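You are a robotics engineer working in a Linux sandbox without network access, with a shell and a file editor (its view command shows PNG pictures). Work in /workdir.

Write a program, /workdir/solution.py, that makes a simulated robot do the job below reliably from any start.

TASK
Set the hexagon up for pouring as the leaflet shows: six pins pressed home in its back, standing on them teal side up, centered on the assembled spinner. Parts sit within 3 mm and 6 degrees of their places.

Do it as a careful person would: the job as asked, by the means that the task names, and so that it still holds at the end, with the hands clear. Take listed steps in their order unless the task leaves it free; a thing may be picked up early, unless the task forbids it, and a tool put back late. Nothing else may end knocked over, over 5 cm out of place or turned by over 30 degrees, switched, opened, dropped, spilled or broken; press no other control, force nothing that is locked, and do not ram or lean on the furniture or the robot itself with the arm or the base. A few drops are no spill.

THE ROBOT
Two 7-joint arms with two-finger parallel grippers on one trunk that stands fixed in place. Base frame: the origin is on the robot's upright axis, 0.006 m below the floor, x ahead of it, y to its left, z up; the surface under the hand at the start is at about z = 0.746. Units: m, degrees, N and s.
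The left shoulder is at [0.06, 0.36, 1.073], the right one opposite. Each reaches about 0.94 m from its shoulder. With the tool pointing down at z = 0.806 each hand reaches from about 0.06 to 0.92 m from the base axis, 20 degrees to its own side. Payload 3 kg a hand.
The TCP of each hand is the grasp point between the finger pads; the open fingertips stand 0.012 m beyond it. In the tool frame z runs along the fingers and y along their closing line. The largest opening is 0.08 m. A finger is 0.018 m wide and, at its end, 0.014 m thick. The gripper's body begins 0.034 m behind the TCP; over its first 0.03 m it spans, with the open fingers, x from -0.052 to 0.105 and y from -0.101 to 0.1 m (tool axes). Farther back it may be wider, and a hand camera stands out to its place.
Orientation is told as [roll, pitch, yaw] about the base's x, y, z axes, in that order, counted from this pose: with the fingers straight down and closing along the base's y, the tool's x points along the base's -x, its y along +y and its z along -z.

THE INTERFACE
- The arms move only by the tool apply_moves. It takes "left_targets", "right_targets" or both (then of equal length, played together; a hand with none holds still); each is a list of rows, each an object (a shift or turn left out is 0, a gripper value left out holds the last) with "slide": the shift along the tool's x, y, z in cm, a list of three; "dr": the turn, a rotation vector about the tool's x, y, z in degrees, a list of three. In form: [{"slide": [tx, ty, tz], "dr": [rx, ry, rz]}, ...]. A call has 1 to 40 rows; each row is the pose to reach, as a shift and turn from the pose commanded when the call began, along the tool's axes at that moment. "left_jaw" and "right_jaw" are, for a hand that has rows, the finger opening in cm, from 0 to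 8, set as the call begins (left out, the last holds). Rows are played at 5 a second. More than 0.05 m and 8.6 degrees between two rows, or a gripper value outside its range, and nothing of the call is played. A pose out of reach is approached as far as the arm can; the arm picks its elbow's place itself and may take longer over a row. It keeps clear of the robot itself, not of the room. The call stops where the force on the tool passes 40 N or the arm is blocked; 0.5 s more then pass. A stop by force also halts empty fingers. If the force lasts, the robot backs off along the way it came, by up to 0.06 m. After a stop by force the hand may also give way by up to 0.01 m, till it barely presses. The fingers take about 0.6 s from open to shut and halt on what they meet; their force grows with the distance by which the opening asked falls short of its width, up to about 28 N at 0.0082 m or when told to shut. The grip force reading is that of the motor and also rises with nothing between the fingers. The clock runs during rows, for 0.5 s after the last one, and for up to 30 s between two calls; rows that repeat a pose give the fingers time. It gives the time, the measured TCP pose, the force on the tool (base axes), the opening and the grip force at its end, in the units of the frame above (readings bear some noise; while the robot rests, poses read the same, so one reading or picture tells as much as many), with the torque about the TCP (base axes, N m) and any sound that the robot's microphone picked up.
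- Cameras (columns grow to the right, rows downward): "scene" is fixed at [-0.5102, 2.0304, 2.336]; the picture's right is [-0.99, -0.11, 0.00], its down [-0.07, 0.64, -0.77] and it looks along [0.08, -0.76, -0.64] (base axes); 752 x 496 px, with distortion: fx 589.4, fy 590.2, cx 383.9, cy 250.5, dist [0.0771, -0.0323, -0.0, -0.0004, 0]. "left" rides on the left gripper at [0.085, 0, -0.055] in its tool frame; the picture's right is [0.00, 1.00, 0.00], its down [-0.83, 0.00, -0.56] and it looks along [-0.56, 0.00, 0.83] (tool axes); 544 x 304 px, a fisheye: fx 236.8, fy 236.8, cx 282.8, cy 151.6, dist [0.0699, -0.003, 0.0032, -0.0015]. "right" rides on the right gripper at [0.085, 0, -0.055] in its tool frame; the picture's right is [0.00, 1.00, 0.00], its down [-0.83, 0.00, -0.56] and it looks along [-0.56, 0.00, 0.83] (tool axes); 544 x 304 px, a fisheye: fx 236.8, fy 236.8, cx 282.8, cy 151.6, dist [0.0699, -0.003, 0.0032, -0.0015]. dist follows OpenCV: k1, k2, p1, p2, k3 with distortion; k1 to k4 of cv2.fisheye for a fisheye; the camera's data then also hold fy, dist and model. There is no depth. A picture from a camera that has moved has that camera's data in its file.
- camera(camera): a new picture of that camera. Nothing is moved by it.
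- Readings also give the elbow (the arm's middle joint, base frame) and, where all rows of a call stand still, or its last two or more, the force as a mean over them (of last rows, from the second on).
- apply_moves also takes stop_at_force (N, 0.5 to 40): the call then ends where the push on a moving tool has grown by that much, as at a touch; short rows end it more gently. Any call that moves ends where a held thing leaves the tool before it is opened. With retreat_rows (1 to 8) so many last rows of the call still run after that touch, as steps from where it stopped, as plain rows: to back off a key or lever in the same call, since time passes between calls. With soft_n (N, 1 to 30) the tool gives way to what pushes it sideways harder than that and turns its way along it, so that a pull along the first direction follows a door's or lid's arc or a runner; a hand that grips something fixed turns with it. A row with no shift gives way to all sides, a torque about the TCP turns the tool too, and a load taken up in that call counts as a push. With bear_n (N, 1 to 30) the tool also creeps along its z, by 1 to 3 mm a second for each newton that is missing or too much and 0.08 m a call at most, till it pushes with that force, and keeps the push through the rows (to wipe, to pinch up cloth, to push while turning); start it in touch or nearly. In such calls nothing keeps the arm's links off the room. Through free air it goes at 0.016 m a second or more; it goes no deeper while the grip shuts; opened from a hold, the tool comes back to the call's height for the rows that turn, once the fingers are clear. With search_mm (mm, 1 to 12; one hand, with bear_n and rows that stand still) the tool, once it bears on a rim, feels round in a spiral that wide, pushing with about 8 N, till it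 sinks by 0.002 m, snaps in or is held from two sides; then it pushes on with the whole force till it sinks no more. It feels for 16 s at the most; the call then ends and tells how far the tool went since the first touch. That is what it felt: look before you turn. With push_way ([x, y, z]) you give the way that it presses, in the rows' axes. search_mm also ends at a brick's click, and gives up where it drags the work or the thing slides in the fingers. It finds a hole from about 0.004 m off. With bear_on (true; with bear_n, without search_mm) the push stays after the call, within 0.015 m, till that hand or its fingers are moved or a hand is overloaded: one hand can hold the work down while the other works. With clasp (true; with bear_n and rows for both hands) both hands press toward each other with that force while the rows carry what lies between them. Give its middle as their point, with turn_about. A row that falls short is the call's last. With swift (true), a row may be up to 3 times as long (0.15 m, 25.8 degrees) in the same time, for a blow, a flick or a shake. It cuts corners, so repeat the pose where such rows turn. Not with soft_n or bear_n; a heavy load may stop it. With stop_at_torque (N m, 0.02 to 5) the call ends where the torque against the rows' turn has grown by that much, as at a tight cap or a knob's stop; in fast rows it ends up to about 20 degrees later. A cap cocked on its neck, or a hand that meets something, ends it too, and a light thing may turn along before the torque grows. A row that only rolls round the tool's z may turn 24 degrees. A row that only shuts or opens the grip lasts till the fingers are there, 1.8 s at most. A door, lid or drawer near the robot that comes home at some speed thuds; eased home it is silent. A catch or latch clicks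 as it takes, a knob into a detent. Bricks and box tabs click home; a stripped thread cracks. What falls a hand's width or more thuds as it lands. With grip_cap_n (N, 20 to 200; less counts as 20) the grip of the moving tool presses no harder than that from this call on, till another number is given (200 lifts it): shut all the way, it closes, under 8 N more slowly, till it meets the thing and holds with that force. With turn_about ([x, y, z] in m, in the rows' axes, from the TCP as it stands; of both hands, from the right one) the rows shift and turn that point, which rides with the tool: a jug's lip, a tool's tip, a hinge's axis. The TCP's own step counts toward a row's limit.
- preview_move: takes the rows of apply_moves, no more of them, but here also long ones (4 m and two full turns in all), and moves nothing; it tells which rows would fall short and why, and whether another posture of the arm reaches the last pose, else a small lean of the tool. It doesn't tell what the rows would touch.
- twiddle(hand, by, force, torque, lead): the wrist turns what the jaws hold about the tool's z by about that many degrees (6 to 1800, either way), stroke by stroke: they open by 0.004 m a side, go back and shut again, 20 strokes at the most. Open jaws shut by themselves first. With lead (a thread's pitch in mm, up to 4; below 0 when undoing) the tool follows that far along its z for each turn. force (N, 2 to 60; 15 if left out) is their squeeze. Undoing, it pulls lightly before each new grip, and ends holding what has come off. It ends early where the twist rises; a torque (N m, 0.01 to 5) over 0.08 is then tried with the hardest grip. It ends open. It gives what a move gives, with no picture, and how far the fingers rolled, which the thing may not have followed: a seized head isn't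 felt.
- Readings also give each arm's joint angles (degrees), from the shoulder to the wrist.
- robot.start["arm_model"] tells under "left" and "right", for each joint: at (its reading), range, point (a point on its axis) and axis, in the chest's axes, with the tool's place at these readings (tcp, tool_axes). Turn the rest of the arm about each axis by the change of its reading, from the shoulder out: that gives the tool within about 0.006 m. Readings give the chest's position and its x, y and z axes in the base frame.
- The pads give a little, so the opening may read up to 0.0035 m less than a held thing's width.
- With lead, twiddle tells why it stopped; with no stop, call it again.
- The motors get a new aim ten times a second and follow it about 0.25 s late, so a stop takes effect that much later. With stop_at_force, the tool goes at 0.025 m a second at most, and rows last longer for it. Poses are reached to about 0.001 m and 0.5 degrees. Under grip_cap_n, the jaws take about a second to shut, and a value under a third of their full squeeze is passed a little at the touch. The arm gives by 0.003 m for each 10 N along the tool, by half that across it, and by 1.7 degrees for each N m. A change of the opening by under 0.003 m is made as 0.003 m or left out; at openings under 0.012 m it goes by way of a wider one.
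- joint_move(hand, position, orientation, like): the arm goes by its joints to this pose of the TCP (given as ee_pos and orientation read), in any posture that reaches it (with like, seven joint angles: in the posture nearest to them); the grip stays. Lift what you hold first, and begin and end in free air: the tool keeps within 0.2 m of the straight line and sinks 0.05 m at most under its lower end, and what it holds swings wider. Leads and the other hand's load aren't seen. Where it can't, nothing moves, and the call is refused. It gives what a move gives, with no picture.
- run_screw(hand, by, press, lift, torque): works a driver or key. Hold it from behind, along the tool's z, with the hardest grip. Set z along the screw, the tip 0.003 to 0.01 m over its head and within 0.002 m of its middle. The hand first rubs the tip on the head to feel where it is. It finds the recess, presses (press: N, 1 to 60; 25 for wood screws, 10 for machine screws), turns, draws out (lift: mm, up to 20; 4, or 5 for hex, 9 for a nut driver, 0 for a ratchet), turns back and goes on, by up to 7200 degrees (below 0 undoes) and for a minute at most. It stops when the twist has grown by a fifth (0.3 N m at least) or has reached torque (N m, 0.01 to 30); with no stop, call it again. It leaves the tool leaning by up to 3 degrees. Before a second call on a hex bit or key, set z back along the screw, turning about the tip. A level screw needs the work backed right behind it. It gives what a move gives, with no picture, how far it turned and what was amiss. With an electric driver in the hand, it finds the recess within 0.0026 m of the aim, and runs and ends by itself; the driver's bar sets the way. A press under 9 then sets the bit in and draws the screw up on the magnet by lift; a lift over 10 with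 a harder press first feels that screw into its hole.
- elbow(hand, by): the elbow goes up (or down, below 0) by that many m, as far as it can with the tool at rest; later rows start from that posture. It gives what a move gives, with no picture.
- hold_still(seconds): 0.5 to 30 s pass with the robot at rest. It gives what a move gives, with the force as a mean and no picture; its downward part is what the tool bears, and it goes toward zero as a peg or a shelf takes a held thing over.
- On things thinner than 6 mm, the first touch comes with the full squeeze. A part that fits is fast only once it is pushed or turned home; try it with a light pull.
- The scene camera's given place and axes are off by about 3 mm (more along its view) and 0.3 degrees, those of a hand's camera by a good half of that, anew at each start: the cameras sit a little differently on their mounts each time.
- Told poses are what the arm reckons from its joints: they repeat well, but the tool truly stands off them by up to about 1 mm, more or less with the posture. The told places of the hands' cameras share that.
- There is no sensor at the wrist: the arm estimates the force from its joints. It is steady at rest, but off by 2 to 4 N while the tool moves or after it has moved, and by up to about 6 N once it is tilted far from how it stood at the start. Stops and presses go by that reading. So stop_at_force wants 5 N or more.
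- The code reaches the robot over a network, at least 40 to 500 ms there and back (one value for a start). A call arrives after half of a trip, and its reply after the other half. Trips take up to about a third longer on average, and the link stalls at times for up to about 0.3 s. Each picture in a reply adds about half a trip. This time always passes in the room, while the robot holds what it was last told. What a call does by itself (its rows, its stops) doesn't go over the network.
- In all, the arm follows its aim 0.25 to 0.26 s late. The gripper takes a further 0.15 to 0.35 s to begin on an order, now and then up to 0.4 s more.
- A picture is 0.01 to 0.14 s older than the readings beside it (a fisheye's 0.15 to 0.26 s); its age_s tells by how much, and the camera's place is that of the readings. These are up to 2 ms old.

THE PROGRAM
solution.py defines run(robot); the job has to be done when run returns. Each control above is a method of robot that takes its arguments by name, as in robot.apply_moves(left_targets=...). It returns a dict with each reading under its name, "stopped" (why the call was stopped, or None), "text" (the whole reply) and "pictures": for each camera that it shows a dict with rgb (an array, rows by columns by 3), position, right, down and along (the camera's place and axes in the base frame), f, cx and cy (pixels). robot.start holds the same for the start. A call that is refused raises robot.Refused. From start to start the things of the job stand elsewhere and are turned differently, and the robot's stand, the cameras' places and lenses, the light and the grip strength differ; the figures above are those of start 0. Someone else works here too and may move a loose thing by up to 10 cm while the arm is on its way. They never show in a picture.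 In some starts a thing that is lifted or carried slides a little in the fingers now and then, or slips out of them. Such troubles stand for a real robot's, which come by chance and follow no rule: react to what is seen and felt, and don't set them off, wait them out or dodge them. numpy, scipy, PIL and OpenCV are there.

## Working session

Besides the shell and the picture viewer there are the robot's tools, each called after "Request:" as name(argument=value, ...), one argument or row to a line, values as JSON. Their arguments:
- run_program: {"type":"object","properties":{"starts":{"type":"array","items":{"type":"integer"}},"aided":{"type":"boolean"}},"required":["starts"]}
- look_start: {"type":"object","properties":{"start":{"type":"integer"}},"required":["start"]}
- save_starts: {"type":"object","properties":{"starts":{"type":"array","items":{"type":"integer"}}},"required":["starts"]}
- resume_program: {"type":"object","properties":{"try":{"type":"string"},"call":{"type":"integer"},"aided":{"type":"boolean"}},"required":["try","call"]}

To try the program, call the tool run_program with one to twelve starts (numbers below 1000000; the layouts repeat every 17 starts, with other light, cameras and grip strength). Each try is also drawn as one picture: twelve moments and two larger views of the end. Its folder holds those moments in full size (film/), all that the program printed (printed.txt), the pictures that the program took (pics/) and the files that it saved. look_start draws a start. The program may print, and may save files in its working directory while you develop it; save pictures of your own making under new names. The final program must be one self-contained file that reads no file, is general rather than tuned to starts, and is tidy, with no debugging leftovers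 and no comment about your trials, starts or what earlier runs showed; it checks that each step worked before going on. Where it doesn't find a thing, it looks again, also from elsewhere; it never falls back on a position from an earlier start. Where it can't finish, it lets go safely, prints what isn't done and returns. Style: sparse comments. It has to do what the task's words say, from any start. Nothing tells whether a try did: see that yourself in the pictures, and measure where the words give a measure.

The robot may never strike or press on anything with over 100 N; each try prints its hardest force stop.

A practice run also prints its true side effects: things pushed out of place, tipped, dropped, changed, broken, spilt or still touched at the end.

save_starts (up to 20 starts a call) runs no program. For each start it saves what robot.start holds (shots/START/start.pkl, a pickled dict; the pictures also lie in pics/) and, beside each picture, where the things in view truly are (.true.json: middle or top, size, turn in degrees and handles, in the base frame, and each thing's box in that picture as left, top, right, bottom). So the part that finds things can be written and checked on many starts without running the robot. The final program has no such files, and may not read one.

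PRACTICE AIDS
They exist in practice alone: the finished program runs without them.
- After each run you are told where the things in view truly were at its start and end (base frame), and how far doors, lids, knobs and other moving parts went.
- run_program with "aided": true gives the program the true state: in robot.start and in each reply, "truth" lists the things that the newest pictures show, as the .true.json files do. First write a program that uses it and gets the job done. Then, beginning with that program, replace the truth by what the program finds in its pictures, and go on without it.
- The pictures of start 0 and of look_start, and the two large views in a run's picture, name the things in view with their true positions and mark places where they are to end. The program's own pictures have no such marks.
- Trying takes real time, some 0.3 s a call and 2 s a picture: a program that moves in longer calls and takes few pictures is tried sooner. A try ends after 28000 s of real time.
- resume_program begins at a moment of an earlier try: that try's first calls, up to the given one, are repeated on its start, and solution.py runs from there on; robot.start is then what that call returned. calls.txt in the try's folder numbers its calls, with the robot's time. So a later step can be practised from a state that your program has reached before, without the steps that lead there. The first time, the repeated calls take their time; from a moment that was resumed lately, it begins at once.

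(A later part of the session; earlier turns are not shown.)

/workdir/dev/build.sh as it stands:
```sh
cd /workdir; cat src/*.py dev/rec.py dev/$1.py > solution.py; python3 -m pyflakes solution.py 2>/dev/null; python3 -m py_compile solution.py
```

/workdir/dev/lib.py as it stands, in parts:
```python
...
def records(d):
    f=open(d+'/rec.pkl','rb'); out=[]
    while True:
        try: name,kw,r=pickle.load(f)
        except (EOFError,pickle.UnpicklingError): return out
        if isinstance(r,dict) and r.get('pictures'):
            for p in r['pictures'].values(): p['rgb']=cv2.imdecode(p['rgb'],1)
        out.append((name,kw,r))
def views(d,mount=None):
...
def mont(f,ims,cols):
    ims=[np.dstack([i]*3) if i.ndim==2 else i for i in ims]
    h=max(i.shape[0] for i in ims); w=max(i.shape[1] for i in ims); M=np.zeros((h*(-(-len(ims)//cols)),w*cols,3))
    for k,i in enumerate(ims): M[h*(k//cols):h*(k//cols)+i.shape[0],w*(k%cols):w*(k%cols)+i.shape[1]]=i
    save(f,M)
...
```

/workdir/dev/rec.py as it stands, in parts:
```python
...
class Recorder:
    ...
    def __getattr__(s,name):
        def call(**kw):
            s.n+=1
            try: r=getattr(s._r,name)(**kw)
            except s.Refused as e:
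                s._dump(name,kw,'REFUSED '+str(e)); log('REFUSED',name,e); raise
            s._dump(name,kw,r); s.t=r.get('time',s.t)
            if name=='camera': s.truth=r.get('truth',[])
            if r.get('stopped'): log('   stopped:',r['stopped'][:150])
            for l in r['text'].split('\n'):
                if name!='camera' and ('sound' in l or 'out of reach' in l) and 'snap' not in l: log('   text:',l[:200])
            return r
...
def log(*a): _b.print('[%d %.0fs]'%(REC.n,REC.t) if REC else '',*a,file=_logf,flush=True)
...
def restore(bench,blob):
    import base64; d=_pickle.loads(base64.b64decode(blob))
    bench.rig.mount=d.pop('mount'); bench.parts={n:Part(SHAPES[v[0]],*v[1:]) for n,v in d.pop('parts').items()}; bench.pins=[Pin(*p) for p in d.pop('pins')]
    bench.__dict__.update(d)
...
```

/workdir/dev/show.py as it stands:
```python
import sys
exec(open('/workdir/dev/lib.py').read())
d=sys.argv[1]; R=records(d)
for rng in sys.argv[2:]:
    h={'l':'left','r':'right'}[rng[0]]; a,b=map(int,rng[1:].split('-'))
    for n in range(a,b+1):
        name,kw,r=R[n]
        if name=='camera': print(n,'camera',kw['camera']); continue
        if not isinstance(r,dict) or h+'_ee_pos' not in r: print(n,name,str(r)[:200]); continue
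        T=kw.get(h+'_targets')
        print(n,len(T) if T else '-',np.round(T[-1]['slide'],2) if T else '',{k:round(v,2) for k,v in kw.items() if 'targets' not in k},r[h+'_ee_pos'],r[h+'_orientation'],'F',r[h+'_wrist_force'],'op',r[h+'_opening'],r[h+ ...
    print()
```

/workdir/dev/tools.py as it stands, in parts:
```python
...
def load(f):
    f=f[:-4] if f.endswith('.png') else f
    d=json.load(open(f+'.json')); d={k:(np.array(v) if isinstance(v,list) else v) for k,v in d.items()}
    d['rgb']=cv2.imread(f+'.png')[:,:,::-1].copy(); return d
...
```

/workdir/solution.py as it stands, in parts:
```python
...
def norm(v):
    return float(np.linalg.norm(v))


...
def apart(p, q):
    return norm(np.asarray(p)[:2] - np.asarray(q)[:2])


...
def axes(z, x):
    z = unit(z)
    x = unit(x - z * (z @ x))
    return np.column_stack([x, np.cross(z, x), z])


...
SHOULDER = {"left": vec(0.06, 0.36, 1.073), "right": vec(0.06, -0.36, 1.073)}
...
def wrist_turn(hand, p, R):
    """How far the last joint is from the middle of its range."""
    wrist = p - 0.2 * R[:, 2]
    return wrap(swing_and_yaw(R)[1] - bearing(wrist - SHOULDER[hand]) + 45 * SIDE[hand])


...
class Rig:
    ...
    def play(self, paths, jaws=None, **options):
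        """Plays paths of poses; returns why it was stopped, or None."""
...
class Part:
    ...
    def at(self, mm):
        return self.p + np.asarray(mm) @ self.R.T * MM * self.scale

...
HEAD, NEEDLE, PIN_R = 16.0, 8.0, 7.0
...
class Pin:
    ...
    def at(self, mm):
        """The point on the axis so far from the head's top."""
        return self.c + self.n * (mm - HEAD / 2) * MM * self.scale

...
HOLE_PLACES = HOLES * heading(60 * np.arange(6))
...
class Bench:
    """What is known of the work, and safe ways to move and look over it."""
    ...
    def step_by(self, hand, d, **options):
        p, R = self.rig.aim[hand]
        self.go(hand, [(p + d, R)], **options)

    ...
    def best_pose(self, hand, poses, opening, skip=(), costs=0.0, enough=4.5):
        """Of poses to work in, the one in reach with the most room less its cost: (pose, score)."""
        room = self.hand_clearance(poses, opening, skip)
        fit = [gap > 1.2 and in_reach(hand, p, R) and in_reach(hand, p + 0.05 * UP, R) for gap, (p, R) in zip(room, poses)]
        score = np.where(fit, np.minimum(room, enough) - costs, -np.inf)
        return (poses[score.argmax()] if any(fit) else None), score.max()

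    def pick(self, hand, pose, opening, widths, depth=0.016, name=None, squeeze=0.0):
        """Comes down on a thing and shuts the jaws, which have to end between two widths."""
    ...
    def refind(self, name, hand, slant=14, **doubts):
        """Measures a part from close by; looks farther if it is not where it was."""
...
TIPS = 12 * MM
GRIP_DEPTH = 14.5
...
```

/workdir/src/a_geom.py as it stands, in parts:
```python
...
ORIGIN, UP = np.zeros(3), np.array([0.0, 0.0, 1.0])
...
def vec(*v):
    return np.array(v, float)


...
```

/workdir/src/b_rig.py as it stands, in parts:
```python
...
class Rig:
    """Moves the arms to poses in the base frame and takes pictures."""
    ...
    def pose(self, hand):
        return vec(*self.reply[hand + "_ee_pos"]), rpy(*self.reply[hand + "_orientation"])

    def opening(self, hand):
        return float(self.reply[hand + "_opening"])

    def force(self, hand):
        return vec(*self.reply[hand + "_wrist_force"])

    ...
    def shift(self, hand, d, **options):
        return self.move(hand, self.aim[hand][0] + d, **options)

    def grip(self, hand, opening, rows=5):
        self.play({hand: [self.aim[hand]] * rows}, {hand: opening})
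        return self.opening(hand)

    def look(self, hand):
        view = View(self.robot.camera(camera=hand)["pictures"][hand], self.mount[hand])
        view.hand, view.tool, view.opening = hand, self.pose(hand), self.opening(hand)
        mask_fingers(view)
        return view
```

View /workdir/m.png

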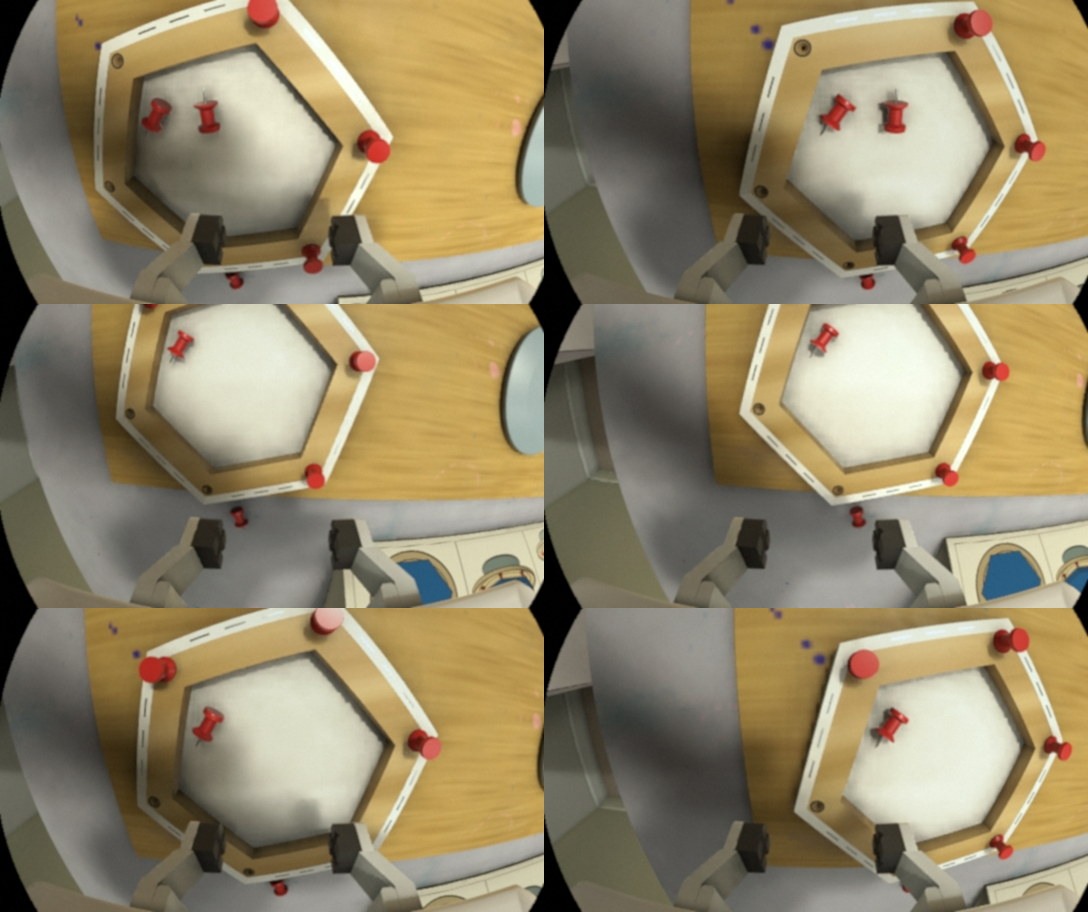

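```bash
cd /workdir && cat dev/lay.py; ls shots; ls shots/7; python3 - <<'E'
import json,glob
for f in sorted(glob.glob('/workdir/shots/7/**/*.true.json',recursive=True))[:1]:
    print(f); 
    T=json.load(open(f))
    for t in (T if isinstance(T,list) else T['things']): print({k:v for k,v in t.items() if k not in('box',)})
E
python3 - <<'E'
exec(open('/workdir/dev/lib.py').read())
R=records('/workdir/runs/020_start24')
for t in R[0][2]['truth']: print(t['name'],t.get('centre'),t.get('yaw'),t.get('tilt'))
E
```

```text
exec(open('/workdir/dev/lib.py').read())
for s in range(17):
    T={}
    for f in glob.glob(f'/workdir/shots/{s}/**/*.true.json',recursive=True):
        J=json.load(open(f)); J=J if isinstance(J,list) else J.get('things',J)
        for t in J:
            if 'centre' in t: T[t['name'].split()[-1]]=t
    print(s,' '.join('%s %s'%(k,np.round(T[k]['centre'][:2],2)) for k in('board','foot','disc','platter','panel','leaflet') if k in T),T['board'].get('yaw'))
0
1
10
11
12
13
14
15
16
2
3
4
5
6
7
8
9
pics
start.pkl
/workdir/shots/7/pics/000_left.true.json
{'name': 'spinner foot', 'centre': [0.618, 0.035, 0.767], 'size': [0.139, 0.139, 0.042], 'yaw': -85.0, 'tilt': 0, 'foot_top_z': [0.746, 0.788]}
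{'name': 'small turntable disc', 'centre': [0.441, 0.067, 0.768], 'size': [0.119, 0.119, 0.043], 'yaw': -74.0, 'tilt': 0, 'foot_top_z': [0.746, 0.789]}
{'name': 'round drip platter', 'centre': [0.593, 0.343, 0.768], 'size': [0.229, 0.229, 0.012], 'yaw': -85.0, 'tilt': 0, 'foot_top_z': [0.762, 0.774]}
{'name': 'small hexagon panel', 'centre': [0.678, -0.236, 0.755], 'size': [0.202, 0.175, 0.017], 'yaw': -90.0, 'tilt': 0, 'foot_top_z': [0.746, 0.763]}
{'name': 'jumbo pin', 'centre': [0.463, 0.197, 0.753], 'size': [0.014, 0.014, 0.025], 'yaw': 64.0, 'tilt': 92, 'foot_top_z': [0.746, 0.761]}
{'name': 'jumbo pin', 'centre': [0.439, -0.178, 0.753], 'size': [0.014, 0.014, 0.025], 'yaw': 57.0, 'tilt': 92, 'foot_top_z': [0.746, 0.761]}
{'name': 'jumbo pin', 'centre': [0.441, -0.224, 0.753], 'size': [0.014, 0.014, 0.025], 'yaw': 167.0, 'tilt': 92, 'foot_top_z': [0.746, 0.761]}
{'name': 'jumbo pin', 'centre': [0.519, -0.245, 0.753], 'size': [0.014, 0.014, 0.025], 'yaw': -77.0, 'tilt': 92, 'foot_top_z': [0.746, 0.761]}
{'name': 'jumbo pin', 'centre': [0.48, -0.3, 0.762], 'size': [0.014, 0.014, 0.025], 'yaw': 95.0, 'tilt': 0, 'foot_top_z': [0.749, 0.774]}
{'name': 'jumbo pin', 'centre': [0.599, -0.371, 0.753], 'size': [0.014, 0.014, 0.025], 'yaw': 128.0, 'tilt': 92, 'foot_top_z': [0.746, 0.761]}
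{'name': 'spinner kit board', 'centre': [0.578, 0.032, 0.753], 'size': [0.876, 0.339, 0.03], 'yaw': -85.0, 'tilt': 0, 'foot_top_z': [0.738, 0.768]}
{'name': 'rumpled yellow t-shirt', 'centre': [0.711, 0.595, 0.774], 'corners': [[0.61, 0.535, 0.743], [0.69, 0.501, 0.751], [0.809, 0.663, 0.744], [0.721, 0.692, 0.749]], 'top_z': 0.863, 'own_corners': [[0.705, 0.674, 0.74], [0.721, 0.603, 0.74], [0.623, 0.54, 0.739], [0.79, 0.656, 0.739]], 'lies_open': 0.19, 'neck': [0.705, 0.511, 0.743]}
spinner foot [0.618, 0.035, 0.767] -85.0 0
small turntable disc [0.441, 0.067, 0.768] -74.0 0
round drip platter [0.593, 0.343, 0.768] -85.0 0
small hexagon panel [0.678, -0.236, 0.755] -90.0 0
jumbo pin [0.463, 0.197, 0.753] 64.0 92
jumbo pin [0.439, -0.178, 0.753] 57.0 92
jumbo pin [0.441, -0.224, 0.753] 167.0 92
jumbo pin [0.519, -0.245, 0.753] -77.0 92
jumbo pin [0.48, -0.3, 0.762] 95.0 0
jumbo pin [0.599, -0.371, 0.753] 128.0 92
spinner kit board [0.578, 0.032, 0.753] -85.0 0
rumpled yellow t-shirt [0.711, 0.595, 0.774] None None
```

```bash
cd /workdir && sed -n 1,96p runs/020_start24/log.txt | cut -c1-170
```

```text
[27 64s] CHECKPOINT survey
[31 72s] refind hexagon [ 0.1  0.5 -0.3] 0.0 0.98
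[33 74s] last look hexagon [-0.4  0.7  0.7] 1.0
[37 82s] gripped right 0.0189
[46 99s] refind hexagon [ 0.   0.4 -0.1] 0.0 0.98
[51 111s] examined left [ 0.4381 -0.221   0.7543] (array([ 0.436 , -0.2234,  0.7523]), array([ 0.9702, -0.2423,  0.    ]), 0.01)
[56 121s] gripped left 0.0128
[66 139s] examined left [ 0.5059 -0.0357  0.7523] (array([ 0.5061, -0.036 ,  0.7523]), array([0.6922, 0.7217, 0.    ]), 0.02)
[71 150s] gripped left 0.0004
[78 165s] handover [-0.4 -0.1  0.9] [0.   0.01 1.  ] 0.25
[81 171s] gripped right 0.0122
[87 188s] hover [ 0.1 -0.4 -0.2] [-0.05  0.04  1.  ] 0.01 hex [-0.1  0.   0.4] 0.99
[90 192s] short 2.8 [-0.1 -1.3  6.3]
[91 194s]    push 0.0 5.0 [-2.2 -1.7 10.1] False
[92 195s]    push 1.5 4.1 [-3.1 -1.7 12.3] False
[93 196s]    push 3.0 3.5 [-4.5 -2.  14.5] False
[94 197s]    push 4.5 3.3 [-4.7 -1.9 15.1] False
[95 198s]    push 6.0 1.1 [-2.1 -1.6 14.8] False
[96 200s]    push 7.5 -0.2 [-2.1 -1.7 14.7] True
[104 217s] examined left [ 0.5212 -0.2483  0.7543] (array([ 0.5185, -0.2496,  0.7523]), array([-0.2503,  0.9682,  0.    ]), 0.02)
[109 226s] gripped left 0.0004
[116 240s] handover [-1.  -0.7  1.9] [0.01 0.02 1.  ] 0.2
[120 247s] gripped right 0.0126
[126 261s] hover [-1.4 -0.2  0.1] [ 0.02 -0.01  1.  ] 0.01 hex [ 1.5 -0.3  0.1] 1.0
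[129 266s] short 2.2 [ 1.  -1.2  5.1]
[130 268s]    push 0.0 3.7 [-1.3 -2.4 10. ] False
[131 269s]    push 1.5 3.2 [-1.9 -2.6 11.7] False
[132 270s]    push 3.0 2.9 [-2.9 -2.8 13.5] False
[133 271s]    push 4.5 2.4 [-3.8 -3.4 15.8] False
[134 272s]    push 6.0 0.4 [-3.5 -3.3 14.6] False
[135 273s]    push 7.5 -0.6 [-4.1 -3.3 15. ] True
[142 284s] examined right [ 0.47   -0.3078  0.7543] (array([ 0.4789, -0.3005,  0.7655]), array([-0., -0., -1.]), 0.01)
[147 294s] gripped right 0.0118
[150 298s] hover [-1.  -0.5  1.2] [-0.   -0.01  1.  ] 0.01 hex [ 1.3  0.1 -0.1] 0.96
[153 303s]    stopped: stopped in row 4 (right hand): the force on the tool changed by as much as was asked; the commanded pose now lies on the row's line, as far along a
[153 303s] short 3.8 [ 0.8 -0.9  1.4]
[158 313s] refind hexagon [-0.7 -1.8  0.3] 0.0 0.3
[158 313s] hunt hexagon 0.74 0.96 [ 0.7119 -0.2684  0.762 ] 0.0
[162 322s] refind hexagon [-0.1  0.4 -0.3] 0.0 0.99
[162 322s]   hole [ 0.6 -0.2  7.2] 1.2 0.03
[162 322s]   hole [-0.2 -0.2  8.4] 2.2 0.02
[164 325s] hover [-0.6 -0.3  1.3] [0.02 0.06 1.  ] 0.02 hex [ 0.5 -0.7  0.3] 0.88
[167 330s]    stopped: stopped in row 4 (right hand): the force on the tool changed by as much as was asked; the commanded pose now lies on the row's line, as far along a
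[167 330s] short 3.5 [ 2.5 -0.7  1.6]
[172 340s] refind hexagon [-0.9 -2.6  0.2] 0.0 0.32
[172 340s] hunt hexagon 0.76 0.97 [ 0.7405 -0.291   0.7616] 0.0
[176 349s] refind hexagon [-0.1  0.2 -0.2] 0.0 0.99
[176 349s]   hole [ 0.3 -0.2  7.5] 1.5 0.02
[176 349s]   hole [-0.3 -0.2  8.6] 0.9 0.02
[178 352s] hover [-1.1 -0.4  1.6] [-0.01  0.    1.  ] 0.01 hex [ 0.8 -0.   0.5] 0.87
[181 356s] short 4.1 [1.7 0.9 8.4]
[186 366s] refind hexagon [-1.4 -2.7  0.2] 0.0 0.28
[186 366s] hunt hexagon 0.76 0.96 [ 0.7621 -0.3094  0.7618] 0.0
[190 376s] refind hexagon [-0.1  0.1 -0.3] 0.0 0.97
[190 376s]   hole [ 0.4 -0.2  8.1] 1.3 0.16
[190 376s]   hole [-0.1 -0.2  8.3] 2.7 0.02
[192 378s] hover [ 1.5 -1.  -0.8] [-0.02 -0.02  1.  ] 0.22 hex [ 0.9 -0.2  0.4] 0.87
[195 383s]    stopped: stopped in row 4 (right hand): the force on the tool changed by as much as was asked; the commanded pose now lies on the row's line, as far along a
[195 383s] short 3.4 [ 1.4 -2.   0.8]
[196 385s]    push 0.0 5.8 [-2.3 -1.9 11.8] False
[197 386s]    push 1.5 5.3 [-2.4 -2.  13.7] False
[198 387s]    push 3.0 4.6 [-3.1 -2.  15.3] False
[199 388s]    push 4.5 2.6 [-2.9 -1.8 13.5] False
[200 390s]    push 6.0 1.6 [-1.  -1.4 13.8] True
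[205 398s] last look hexagon [-0.9  0.7  0.6] 0.97
[209 405s] gripped right 0.0189
[218 424s] refind hexagon [0.  1.3 0.1] 0.0 0.99
[222 429s] examined right [ 0.5964 -0.3657  0.7543] (array([ 0.595 , -0.3684,  0.7523]), array([ 0.601 , -0.7992,  0.    ]), 0.07)
[227 439s] gripped right 0.024
[238 464s] examined left [ 0.5059 -0.0357  0.7523] (array([ 0.5056, -0.0354,  0.7548]), array([0.7749, 0.6306, 0.0428]), 0.02)
[242 474s] gripped left 0.0
[249 489s] handover [ 3.1 -0.5  1.1] [ 0.08 -0.    1.  ] 0.27
[253 496s] gripped right 0.0125
[259 511s] hover [-0.5 -0.5 -0.1] [-0.04  0.01  1.  ] 0.02 hex [-0.5 -0.3  0.3] 0.98
[262 515s] short 1.9 [-1.3 -1.1  8. ]
[263 517s]    push 0.0 3.7 [-2.1 -1.6 10.7] False
[264 518s]    push 1.5 3.3 [-3.1 -1.6 12.8] False
[265 519s]    push 3.0 2.8 [-3.2 -1.7 13.7] False
[266 520s]    push 4.5 2.3 [-2.  -0.8 15.9] False
[267 521s]    push 6.0 -0.7 [-0.7 -1.  12.6] True
[275 537s] examined left [0.4696 0.1979 0.7543] (array([0.4632, 0.2018, 0.7523]), array([-0.4417, -0.8972,  0.    ]), 0.01)
[280 549s] gripped left 0.0129
[290 570s] examined left [ 0.5059 -0.0357  0.7523] (array([ 0.5061, -0.0336,  0.7523]), array([-0.8769,  0.4806,  0.    ]), 0.01)
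[295 579s] gripped left 0.0003
[302 594s] handover [-0.5 -0.1  0.7] [-0.01  0.    1.  ] 0.26
[306 602s] gripped right 0.0126
[312 615s] hover [-1.   0.4 -0.3] [-0.03  0.03  1.  ] 0.01 hex [1.3 0.2 0.2] 0.98
[315 620s] short 2.2 [-0.3  0.   6.6]
[316 621s]    push 0.0 4.6 [-3.  -0.3 11.1] False
[317 623s]    push 1.5 4.1 [-0.9  0.4 12.3] False
[318 624s]    push 3.0 3.3 [-1.8  0.3 14.7] False
[319 625s]    push 4.5 3.1 [-1.4 -1.1 16.8] False
[320 626s]    push 6.0 2.4 [-1.8 -1.3 19.8] False
[321 627s]    push 7.5 2.0 [-2.2 -1.6 21.1] False
[322 628s]    push 9.0 -0.4 [-1.2 -0.7 18.6] False
[323 629s]    push 10.5 -1.3 [-0.1 -0.1 19.2] True
```

```bash
cd /workdir && cat > dev/w2.py <<'E'
exec(open('/workdir/dev/lib.py').read())
d=sys.argv[1]; a,b=map(int,sys.argv[2].split('-'))
R=records(d); last=None
for n,(name,kw,r) in enumerate(R):
    if a<=n<=b and name=='camera':
        T=r.get('truth',[])
        P=[t for t in T if t['name'].endswith('panel')]
        s='%s | '%([(t['centre'],t['yaw'],t['tilt']) for t in P],)+' '.join('%s/%s'%(np.round(np.array(t['centre'])*1000).astype(int),t['tilt']) for t in T if t['name'].endswith('pin'))
        if s!=last: print(n,kw['camera'][0],s)
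        last=s
E
python3 dev/w2.py runs/020_start24 120-390
```

```text
126 r [([0.662, -0.239, 0.755], -91.0, 0)] | [462 198 753]/92 [ 438 -177  753]/92 [ 737 -197  767]/1 [ 663 -153  797]/2 [ 480 -300  762]/0 [ 598 -372  753]/92
140 r [([0.663, -0.239, 0.755], -91.0, 0)] | [462 198 753]/92 [ 438 -177  753]/92 [ 738 -198  767]/0 [ 665 -154  768]/2 [ 480 -300  762]/0 [ 599 -372  753]/92
150 r [([0.663, -0.239, 0.755], -91.0, 0)] | [462 198 753]/92 [ 438 -177  753]/92 [ 738 -198  767]/0 [ 665 -154  768]/2 [ 589 -195  796]/0 [ 599 -372  753]/92
156 r [([0.712, -0.268, 0.755], -84.0, 0)] | [462 198 753]/92 [ 438 -177  753]/92 [ 781 -217  767]/0 [ 702 -183  768]/1 [ 680 -248  896]/13 [ 599 -372  753]/92
158 r [([0.712, -0.268, 0.755], -84.0, 0)] | [462 198 753]/92 [ 438 -177  753]/92 [ 781 -217  767]/0 [ 702 -183  768]/1 [ 676 -227  896]/12 [ 599 -372  753]/92
160 r [([0.712, -0.268, 0.755], -84.0, 0)] | [462 198 753]/92 [ 438 -177  753]/92 [ 781 -217  767]/0 [ 702 -183  768]/1 [ 729 -276  896]/13 [ 599 -372  753]/92
162 r [([0.712, -0.268, 0.755], -84.0, 0)] | [462 198 753]/92 [ 438 -177  753]/92 [ 781 -217  767]/0 [ 702 -183  768]/1 [ 726 -256  896]/13 [ 599 -372  753]/92
164 r [([0.712, -0.268, 0.755], -84.0, 0)] | [462 198 753]/92 [ 438 -177  753]/92 [ 781 -217  767]/0 [ 702 -183  768]/1 [ 633 -233  794]/3 [ 599 -372  753]/92
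170 r [([0.741, -0.29, 0.755], -78.0, 0)] | [462 198 753]/92 [ 438 -177  753]/92 [ 804 -233  767]/0 [ 723 -207  768]/0 [ 730 -276  897]/13 [ 599 -372  753]/92
172 r [([0.741, -0.29, 0.755], -78.0, 0)] | [462 198 753]/92 [ 438 -177  753]/92 [ 804 -233  767]/0 [ 723 -207  768]/0 [ 726 -256  897]/13 [ 599 -372  753]/92
174 r [([0.741, -0.29, 0.755], -78.0, 0)] | [462 198 753]/92 [ 438 -177  753]/92 [ 804 -233  767]/0 [ 723 -207  768]/0 [ 745 -301  901]/13 [ 599 -372  753]/92
176 r [([0.741, -0.29, 0.755], -78.0, 0)] | [462 198 753]/92 [ 438 -177  753]/92 [ 804 -233  767]/0 [ 723 -207  768]/0 [ 755 -278  896]/13 [ 599 -372  753]/92
178 r [([0.741, -0.29, 0.755], -78.0, 0)] | [462 198 753]/92 [ 438 -177  753]/92 [ 804 -233  767]/0 [ 723 -207  768]/0 [ 658 -264  794]/3 [ 599 -372  753]/92
184 r [([0.762, -0.309, 0.755], -70.0, 0)] | [462 198 753]/92 [ 438 -177  753]/92 [ 818 -244  767]/0 [ 734 -228  768]/0 [ 746 -300  901]/13 [ 599 -372  753]/92
186 r [([0.762, -0.309, 0.755], -70.0, 0)] | [462 198 753]/92 [ 438 -177  753]/92 [ 818 -244  767]/0 [ 734 -228  768]/0 [ 755 -278  896]/13 [ 599 -372  753]/92
188 r [([0.762, -0.309, 0.755], -70.0, 0)] | [462 198 753]/92 [ 438 -177  753]/92 [ 818 -244  767]/0 [ 734 -228  768]/0 [ 743 -320  911]/13 [ 599 -372  753]/92
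190 r [([0.762, -0.309, 0.755], -70.0, 0)] | [462 198 753]/92 [ 438 -177  753]/92 [ 818 -244  767]/0 [ 734 -228  768]/0 [ 752 -300  906]/13 [ 599 -372  753]/92
192 r [([0.762, -0.309, 0.755], -70.0, 0)] | [462 198 753]/92 [ 438 -177  753]/92 [ 818 -244  767]/0 [ 734 -228  768]/0 [ 677 -293  794]/3 [ 599 -372  753]/92
205 r [([0.762, -0.309, 0.755], -70.0, 0)] | [462 198 753]/92 [ 438 -177  753]/92 [ 818 -244  767]/0 [ 734 -228  768]/0 [ 679 -293  768]/4 [ 599 -372  753]/92
216 r [([0.674, -0.268, 0.755], -70.0, 0)] | [462 198 753]/92 [ 438 -177  753]/92 [ 801 -256  745]/92 [ 653 -313  757]/92 [ 642 -279  757]/92 [ 599 -372  753]/92
236 l [([0.674, -0.268, 0.755], -70.0, 0)] | [462 198 753]/92 [ 438 -177  753]/92 [ 653 -313  757]/92 [ 642 -279  757]/92 [510 -33 753]/92
247 r [([0.674, -0.268, 0.755], -70.0, 0)] | [462 198 753]/92 [ 438 -177  753]/92 [506 -34 851]/46
249 r [([0.674, -0.268, 0.755], -70.0, 0)] | [462 198 753]/92 [ 438 -177  753]/92 [506 -35 850]/46
259 r [([0.674, -0.268, 0.755], -70.0, 0)] | [462 198 753]/92 [ 438 -177  753]/92 [ 801 -256  745]/92 [ 653 -313  757]/92 [ 642 -279  757]/92 [ 730 -203  796]/0
273 l [([0.675, -0.268, 0.755], -71.0, 0)] | [462 198 753]/92 [ 801 -256  745]/92 [ 653 -312  757]/92 [ 642 -279  757]/92 [ 730 -203  767]/0
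275 l [([0.675, -0.268, 0.755], -71.0, 0)] | [462 198 753]/92 [ 438 -177  753]/92 [ 801 -256  745]/92 [ 653 -312  757]/92 [ 642 -279  757]/92 [ 730 -203  767]/0
288 l [([0.675, -0.268, 0.755], -71.0, 0)] | [502 -32 753]/92 [ 438 -177  753]/92 [ 801 -256  745]/92 [ 653 -312  757]/92 [ 642 -279  757]/92 [ 730 -203  767]/0
300 r [([0.675, -0.268, 0.755], -71.0, 0)] | [506 -32 843]/47 [ 438 -177  753]/92
312 r [([0.675, -0.268, 0.755], -71.0, 0)] | [ 644 -187  796]/1 [ 438 -177  753]/92 [ 801 -256  745]/92 [ 653 -312  757]/92 [ 642 -279  757]/92 [ 730 -203  767]/0
329 l [([0.675, -0.268, 0.755], -71.0, 0)] | [ 647 -187  767]/1 [ 438 -177  753]/92 [ 801 -256  745]/92 [ 654 -312  757]/92 [ 643 -278  757]/92 [ 731 -203  767]/0
348 l [([0.675, -0.268, 0.755], -71.0, 0)] | [ 647 -187  767]/1 [514 -24 753]/92 [ 801 -256  745]/92 [ 654 -312  757]/92 [ 643 -278  757]/92 [ 731 -203  767]/0
360 r [([0.675, -0.268, 0.755], -71.0, 0)] | [ 647 -187  767]/1 [506 -34 851]/46
372 r [([0.675, -0.268, 0.755], -71.0, 0)] | [ 647 -187  767]/1 [ 590 -253  797]/0 [ 801 -256  745]/92 [ 654 -312  757]/92 [ 643 -278  757]/92 [ 731 -203  767]/0
385 r [([0.675, -0.267, 0.755], -71.0, 0)] | [ 647 -186  767]/0 [ 591 -251  767]/1 [ 801 -256  745]/92 [ 654 -311  757]/92 [ 643 -278  757]/92 [ 731 -202  767]/0
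```

```bash
cd /workdir && python3 dev/show.py runs/020_start24 r150-157 r200-217; cat > dev/w1.py <<'E'
exec(open('/workdir/dev/lib.py').read())
V=views('runs/020_start24')
ims=[v.rgb for v in V if v.n in (192,205,216,218)]
mont('m.png',ims,2)
R=records('runs/020_start24')
for n in range(209,215): print(n,R[n][2]['text'][:700] if 'sound' in R[n][2]['text'] else '')
E
python3 dev/w1.py
```

```text
150 camera right
151 5 [-0.07 -0.11  1.71] {} [0.5893, -0.196, 0.7882] [-0.3, -0.2, 62.0] F [1.0, -0.6, 1.4] op 0.0118 30.3  
152 2 [-0.04  0.01  0.01] {} [0.5901, -0.1952, 0.7885] [0.4, 0.0, 62.5] F [0.9, -1.0, 1.2] op 0.0118 29.7  
153 4 [0.   0.   0.83] {'stop_at_force': 8} [0.5901, -0.1949, 0.7835] [0.4, 0.0, 62.5] F [0.8, -0.9, 1.4] op 0.0117 29.9 stopped in row 4 (right hand): the force on the tool changed by as much as was asked; the  
154 5 [ 0.09  0.05 -2.16] {} [0.5893, -0.1957, 0.8044] [0.0, 0.2, 62.4] F [1.0, 0.5, -0.1] op 0.0117 30.6  
155 17 [  0.39 -10.67 -10.14] {} [0.6821, -0.2485, 0.906] [0.0, 10.6, -23.5] F [0.1, -1.0, 0.3] op 0.0117 29.8  
156 camera right
157 15 [1.34 1.94 0.24] {} [0.6774, -0.2256, 0.9063] [0.0, 10.1, 46.1] F [1.4, -2.4, 0.9] op 0.0117 29.9  

200 2 [-0.   -0.    0.15] {} [0.6794, -0.2926, 0.778] [-0.1, -0.2, 51.2] F [-1.0, -1.4, 13.8] op 0.0117 30.0  SNAP
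201 4 [-0.17 -0.04 -0.76] {} [0.6794, -0.2925, 0.778] [0.0, -0.1, 51.2] F [0.8, -2.0, 1.2] op 0.0117 30.0  
202 4 [0. 0. 0.] {'right_jaw': 2.4} [0.6794, -0.2925, 0.778] [0.0, -0.1, 51.2] F [0.9, -2.0, 1.1] op 0.0236 0.0  
203 4 [-0.01 -0.01 -3.  ] {} [0.6799, -0.2924, 0.8086] [0.0, -0.1, 51.2] F [1.5, -1.6, -0.7] op 0.0236 0.1  
204 13 [ -3.67 -15.07   0.73] {'right_jaw': 3.8} [0.8199, -0.3583, 0.8018] [-0.1, -0.1, 49.4] F [0.5, -1.1, 1.3] op 0.0377 0.0  
205 camera right
206 4 [-0.  0.  2.] {} [0.8201, -0.3589, 0.7821] [-0.1, -0.1, 49.4] F [0.7, -1.0, 1.9] op 0.0377 0.0  
207 2 [-0.02  0.05  0.1 ] {} [0.8194, -0.3576, 0.7812] [-0.1, -0.1, 49.5] F [1.0, -1.0, 1.7] op 0.0377 0.2  
208 6 [ 0.  -0.   1.6] {'stop_at_force': 8} [0.8196, -0.3583, 0.765] [-0.1, -0.1, 49.4] F [0.7, -1.6, 1.3] op 0.0377 0.1  
209 5 [0. 0. 0.] {'right_jaw': 1.1} [0.8196, -0.3583, 0.7651] [-0.1, -0.1, 49.5] F [0.8, -1.6, 1.8] op 0.0189 24.1  
210 18 [ 2.81  9.35 -1.22] {} [0.7305, -0.3186, 0.7768] [-0.1, 0.1, 49.5] F [2.1, -1.1, 0.2] op 0.0169 20.0  
211 5 [0.  0.  1.2] {'stop_at_force': 6} [0.7306, -0.3182, 0.7653] [0.1, 0.1, 49.5] F [0.6, 0.2, 0.1] op 0.0169 20.2  
212 2 [-0.05  0.05 -0.  ] {} [0.7299, -0.3174, 0.765] [0.0, 0.2, 49.5] F [0.8, 0.2, -0.6] op 0.0169 20.5  
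213 4 [0. 0. 0.] {'right_jaw': 3.49} [0.73, -0.3174, 0.765] [0.0, 0.2, 49.5] F [1.0, -0.2, 0.4] op 0.035 0.2  
214 4 [ 0.01  0.01 -4.  ] {} [0.7304, -0.3171, 0.8046] [0.0, 0.2, 49.5] F [0.7, -1.8, -0.3] op 0.035 0.0  
215 16 [ -0.44   5.46 -10.09] {'right_jaw': 8.0} [0.6928, -0.2786, 0.9061] [-0.1, 10.4, -26.8] F [1.2, -1.1, 0.1] op 0.08 0.1  
216 camera right
217 15 [1.34 1.94 0.24] {'right_jaw': 8.0} [0.6888, -0.2556, 0.9063] [0.0, 10.5, 43.2] F [0.0, -0.8, 1.6] op 0.08 0.0  

209 
210 
211 
212 
213 
214 
```

View /workdir/m.png

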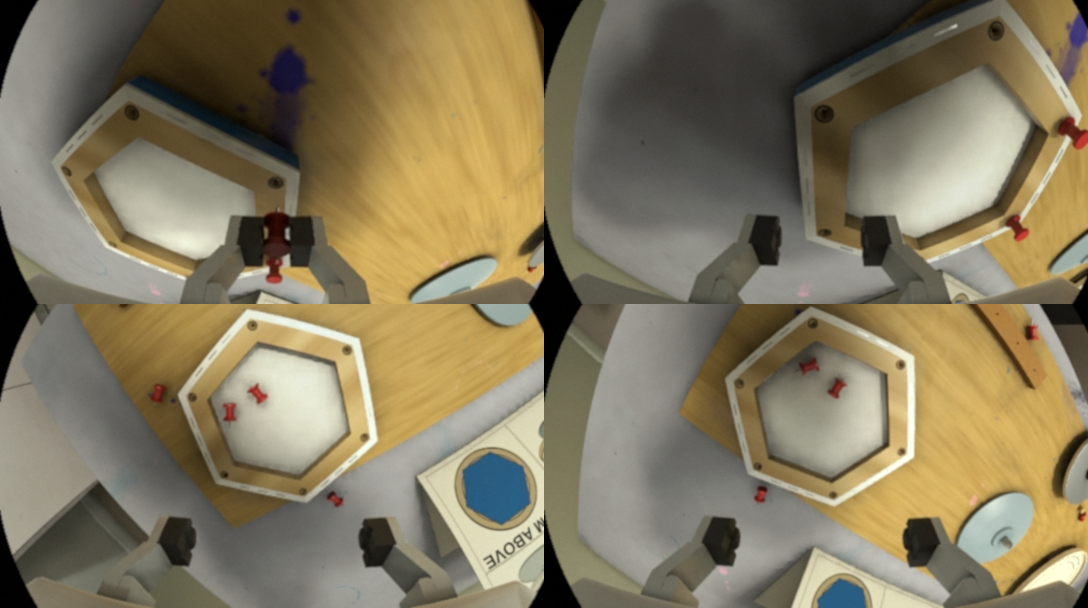

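```bash
cd /workdir && cat > dev/ex14.py <<'E'

def run(robot):
    global REC
    REC=Recorder(robot); rig=Rig(REC)
    def see(tag):
        rig.look('right')
        log(tag,rig.pose('right')[0],rig.opening('right'),rig.force('right'),[(t['centre'],t['yaw'],t['tilt']) for t in REC.truth if t['name'].endswith('panel')],
            ' '.join('%s/%s'%(np.round(np.array(t['centre'])*1000).astype(int),t['tilt']) for t in REC.truth if t['name'].endswith('pin') and t['centre'][0]>0.62))
    see('before')
    rig.grip('right',0.011); see('gripped')
    for i in range(4):
        rig.shift('right',0.0125*UP,step=0.015); see('up')
    for i in range(3):
        rig.shift('right',vec(-0.03,0.013,0),step=0.015); see('over')
    rig.shift('right',-0.038*UP,step=0.015); see('down')
    rig.shift('right',-0.012*UP,step=0.005,stop_at_force=6); see('set')
    rig.grip('right',0.035); see('open')
E
sh dev/build.sh ex14
```

```text
(no output)
```

Request:
resume_program(
  try="020_start24",
  call=208,
  aided=true,
)

```text
start 24: the program ran to its end; ended at 425 s after 23 calls; force stops 0; side effects: none; picture: runs/021_start24/film.png
truly, at the start (base frame, m): spinner foot middle [0.618, 0.035, 0.767], turned -85.0 degrees; small turntable disc middle [0.441, 0.067, 0.768], turned -74.0 degrees; round drip platter middle [0.593, 0.343, 0.768], turned -85.0 degrees; small hexagon panel middle [0.678, -0.236, 0.755], turned -90.0 degrees; jumbo pin middle [0.463, 0.197, 0.753], turned 64.0 degrees; jumbo pin middle [0.439, -0.178, 0.753], turned 57.0 degrees; jumbo pin middle [0.441, -0.224, 0.753], turned 167.0 degrees; jumbo pin middle [0.519, -0.245, 0.753], turned -77.0 degrees; jumbo pin middle [0.48, -0.3, 0.762], turned 95.0 degrees; jumbo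 pin middle [0.599, -0.371, 0.753], turned 128.0 degrees; spinner kit board middle [0.578, 0.032, 0.753], turned -85.0 degrees; rumpled yellow t-shirt middle [0.711, 0.595, 0.774], its own corners (two of the hem, then the upper outer ends) [[0.705, 0.674, 0.74], [0.721, 0.603, 0.74], [0.623, 0.54, 0.739], [0.79, 0.656, 0.739]], the middle of its top edge [0.705, 0.511, 0.743], 19% lying open
truly, at the end (base frame, m): spinner foot middle [0.618, 0.035, 0.767], turned -85.0 degrees; small turntable disc middle [0.441, 0.067, 0.768], turned -74.0 degrees; round drip platter middle [0.594, 0.343, 0.768], turned -85.0 degrees; small hexagon panel middle [0.674, -0.27, 0.755], turned -71.0 degrees; jumbo pin middle [0.462, 0.198, 0.753], turned 145.0 degrees; jumbo pin middle [0.438, -0.177, 0.753], turned 137.0 degrees; jumbo pin middle [0.729, -0.205, 0.767], turned 10.0 degrees; jumbo pin middle [0.67, -0.324, 0.757], turned -111.0 degrees; jumbo pin middle [0.629, -0.13, 0.753], turned -9.0 degrees; jumbo pin middle [0.599, -0.372, 0.753], turned -152.0 degrees; spinner kit board middle [0.578, 0.032, 0.753], turned -85.0 degrees; rumpled yellow t-shirt middle [0.711, 0.595, 0.774], its own corners (two of the hem, then the upper outer ends) [[0.705, 0.674, 0.74], [0.721, 0.603, 0.74], [0.623, 0.54, 0.739], [0.79, 0.656, 0.739]], the middle of its top edge [0.705, 0.511, 0.743], 19% lying open; spinner leaflet middle [0.893, 0.066, 0.871], turned -84.0 degrees
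```

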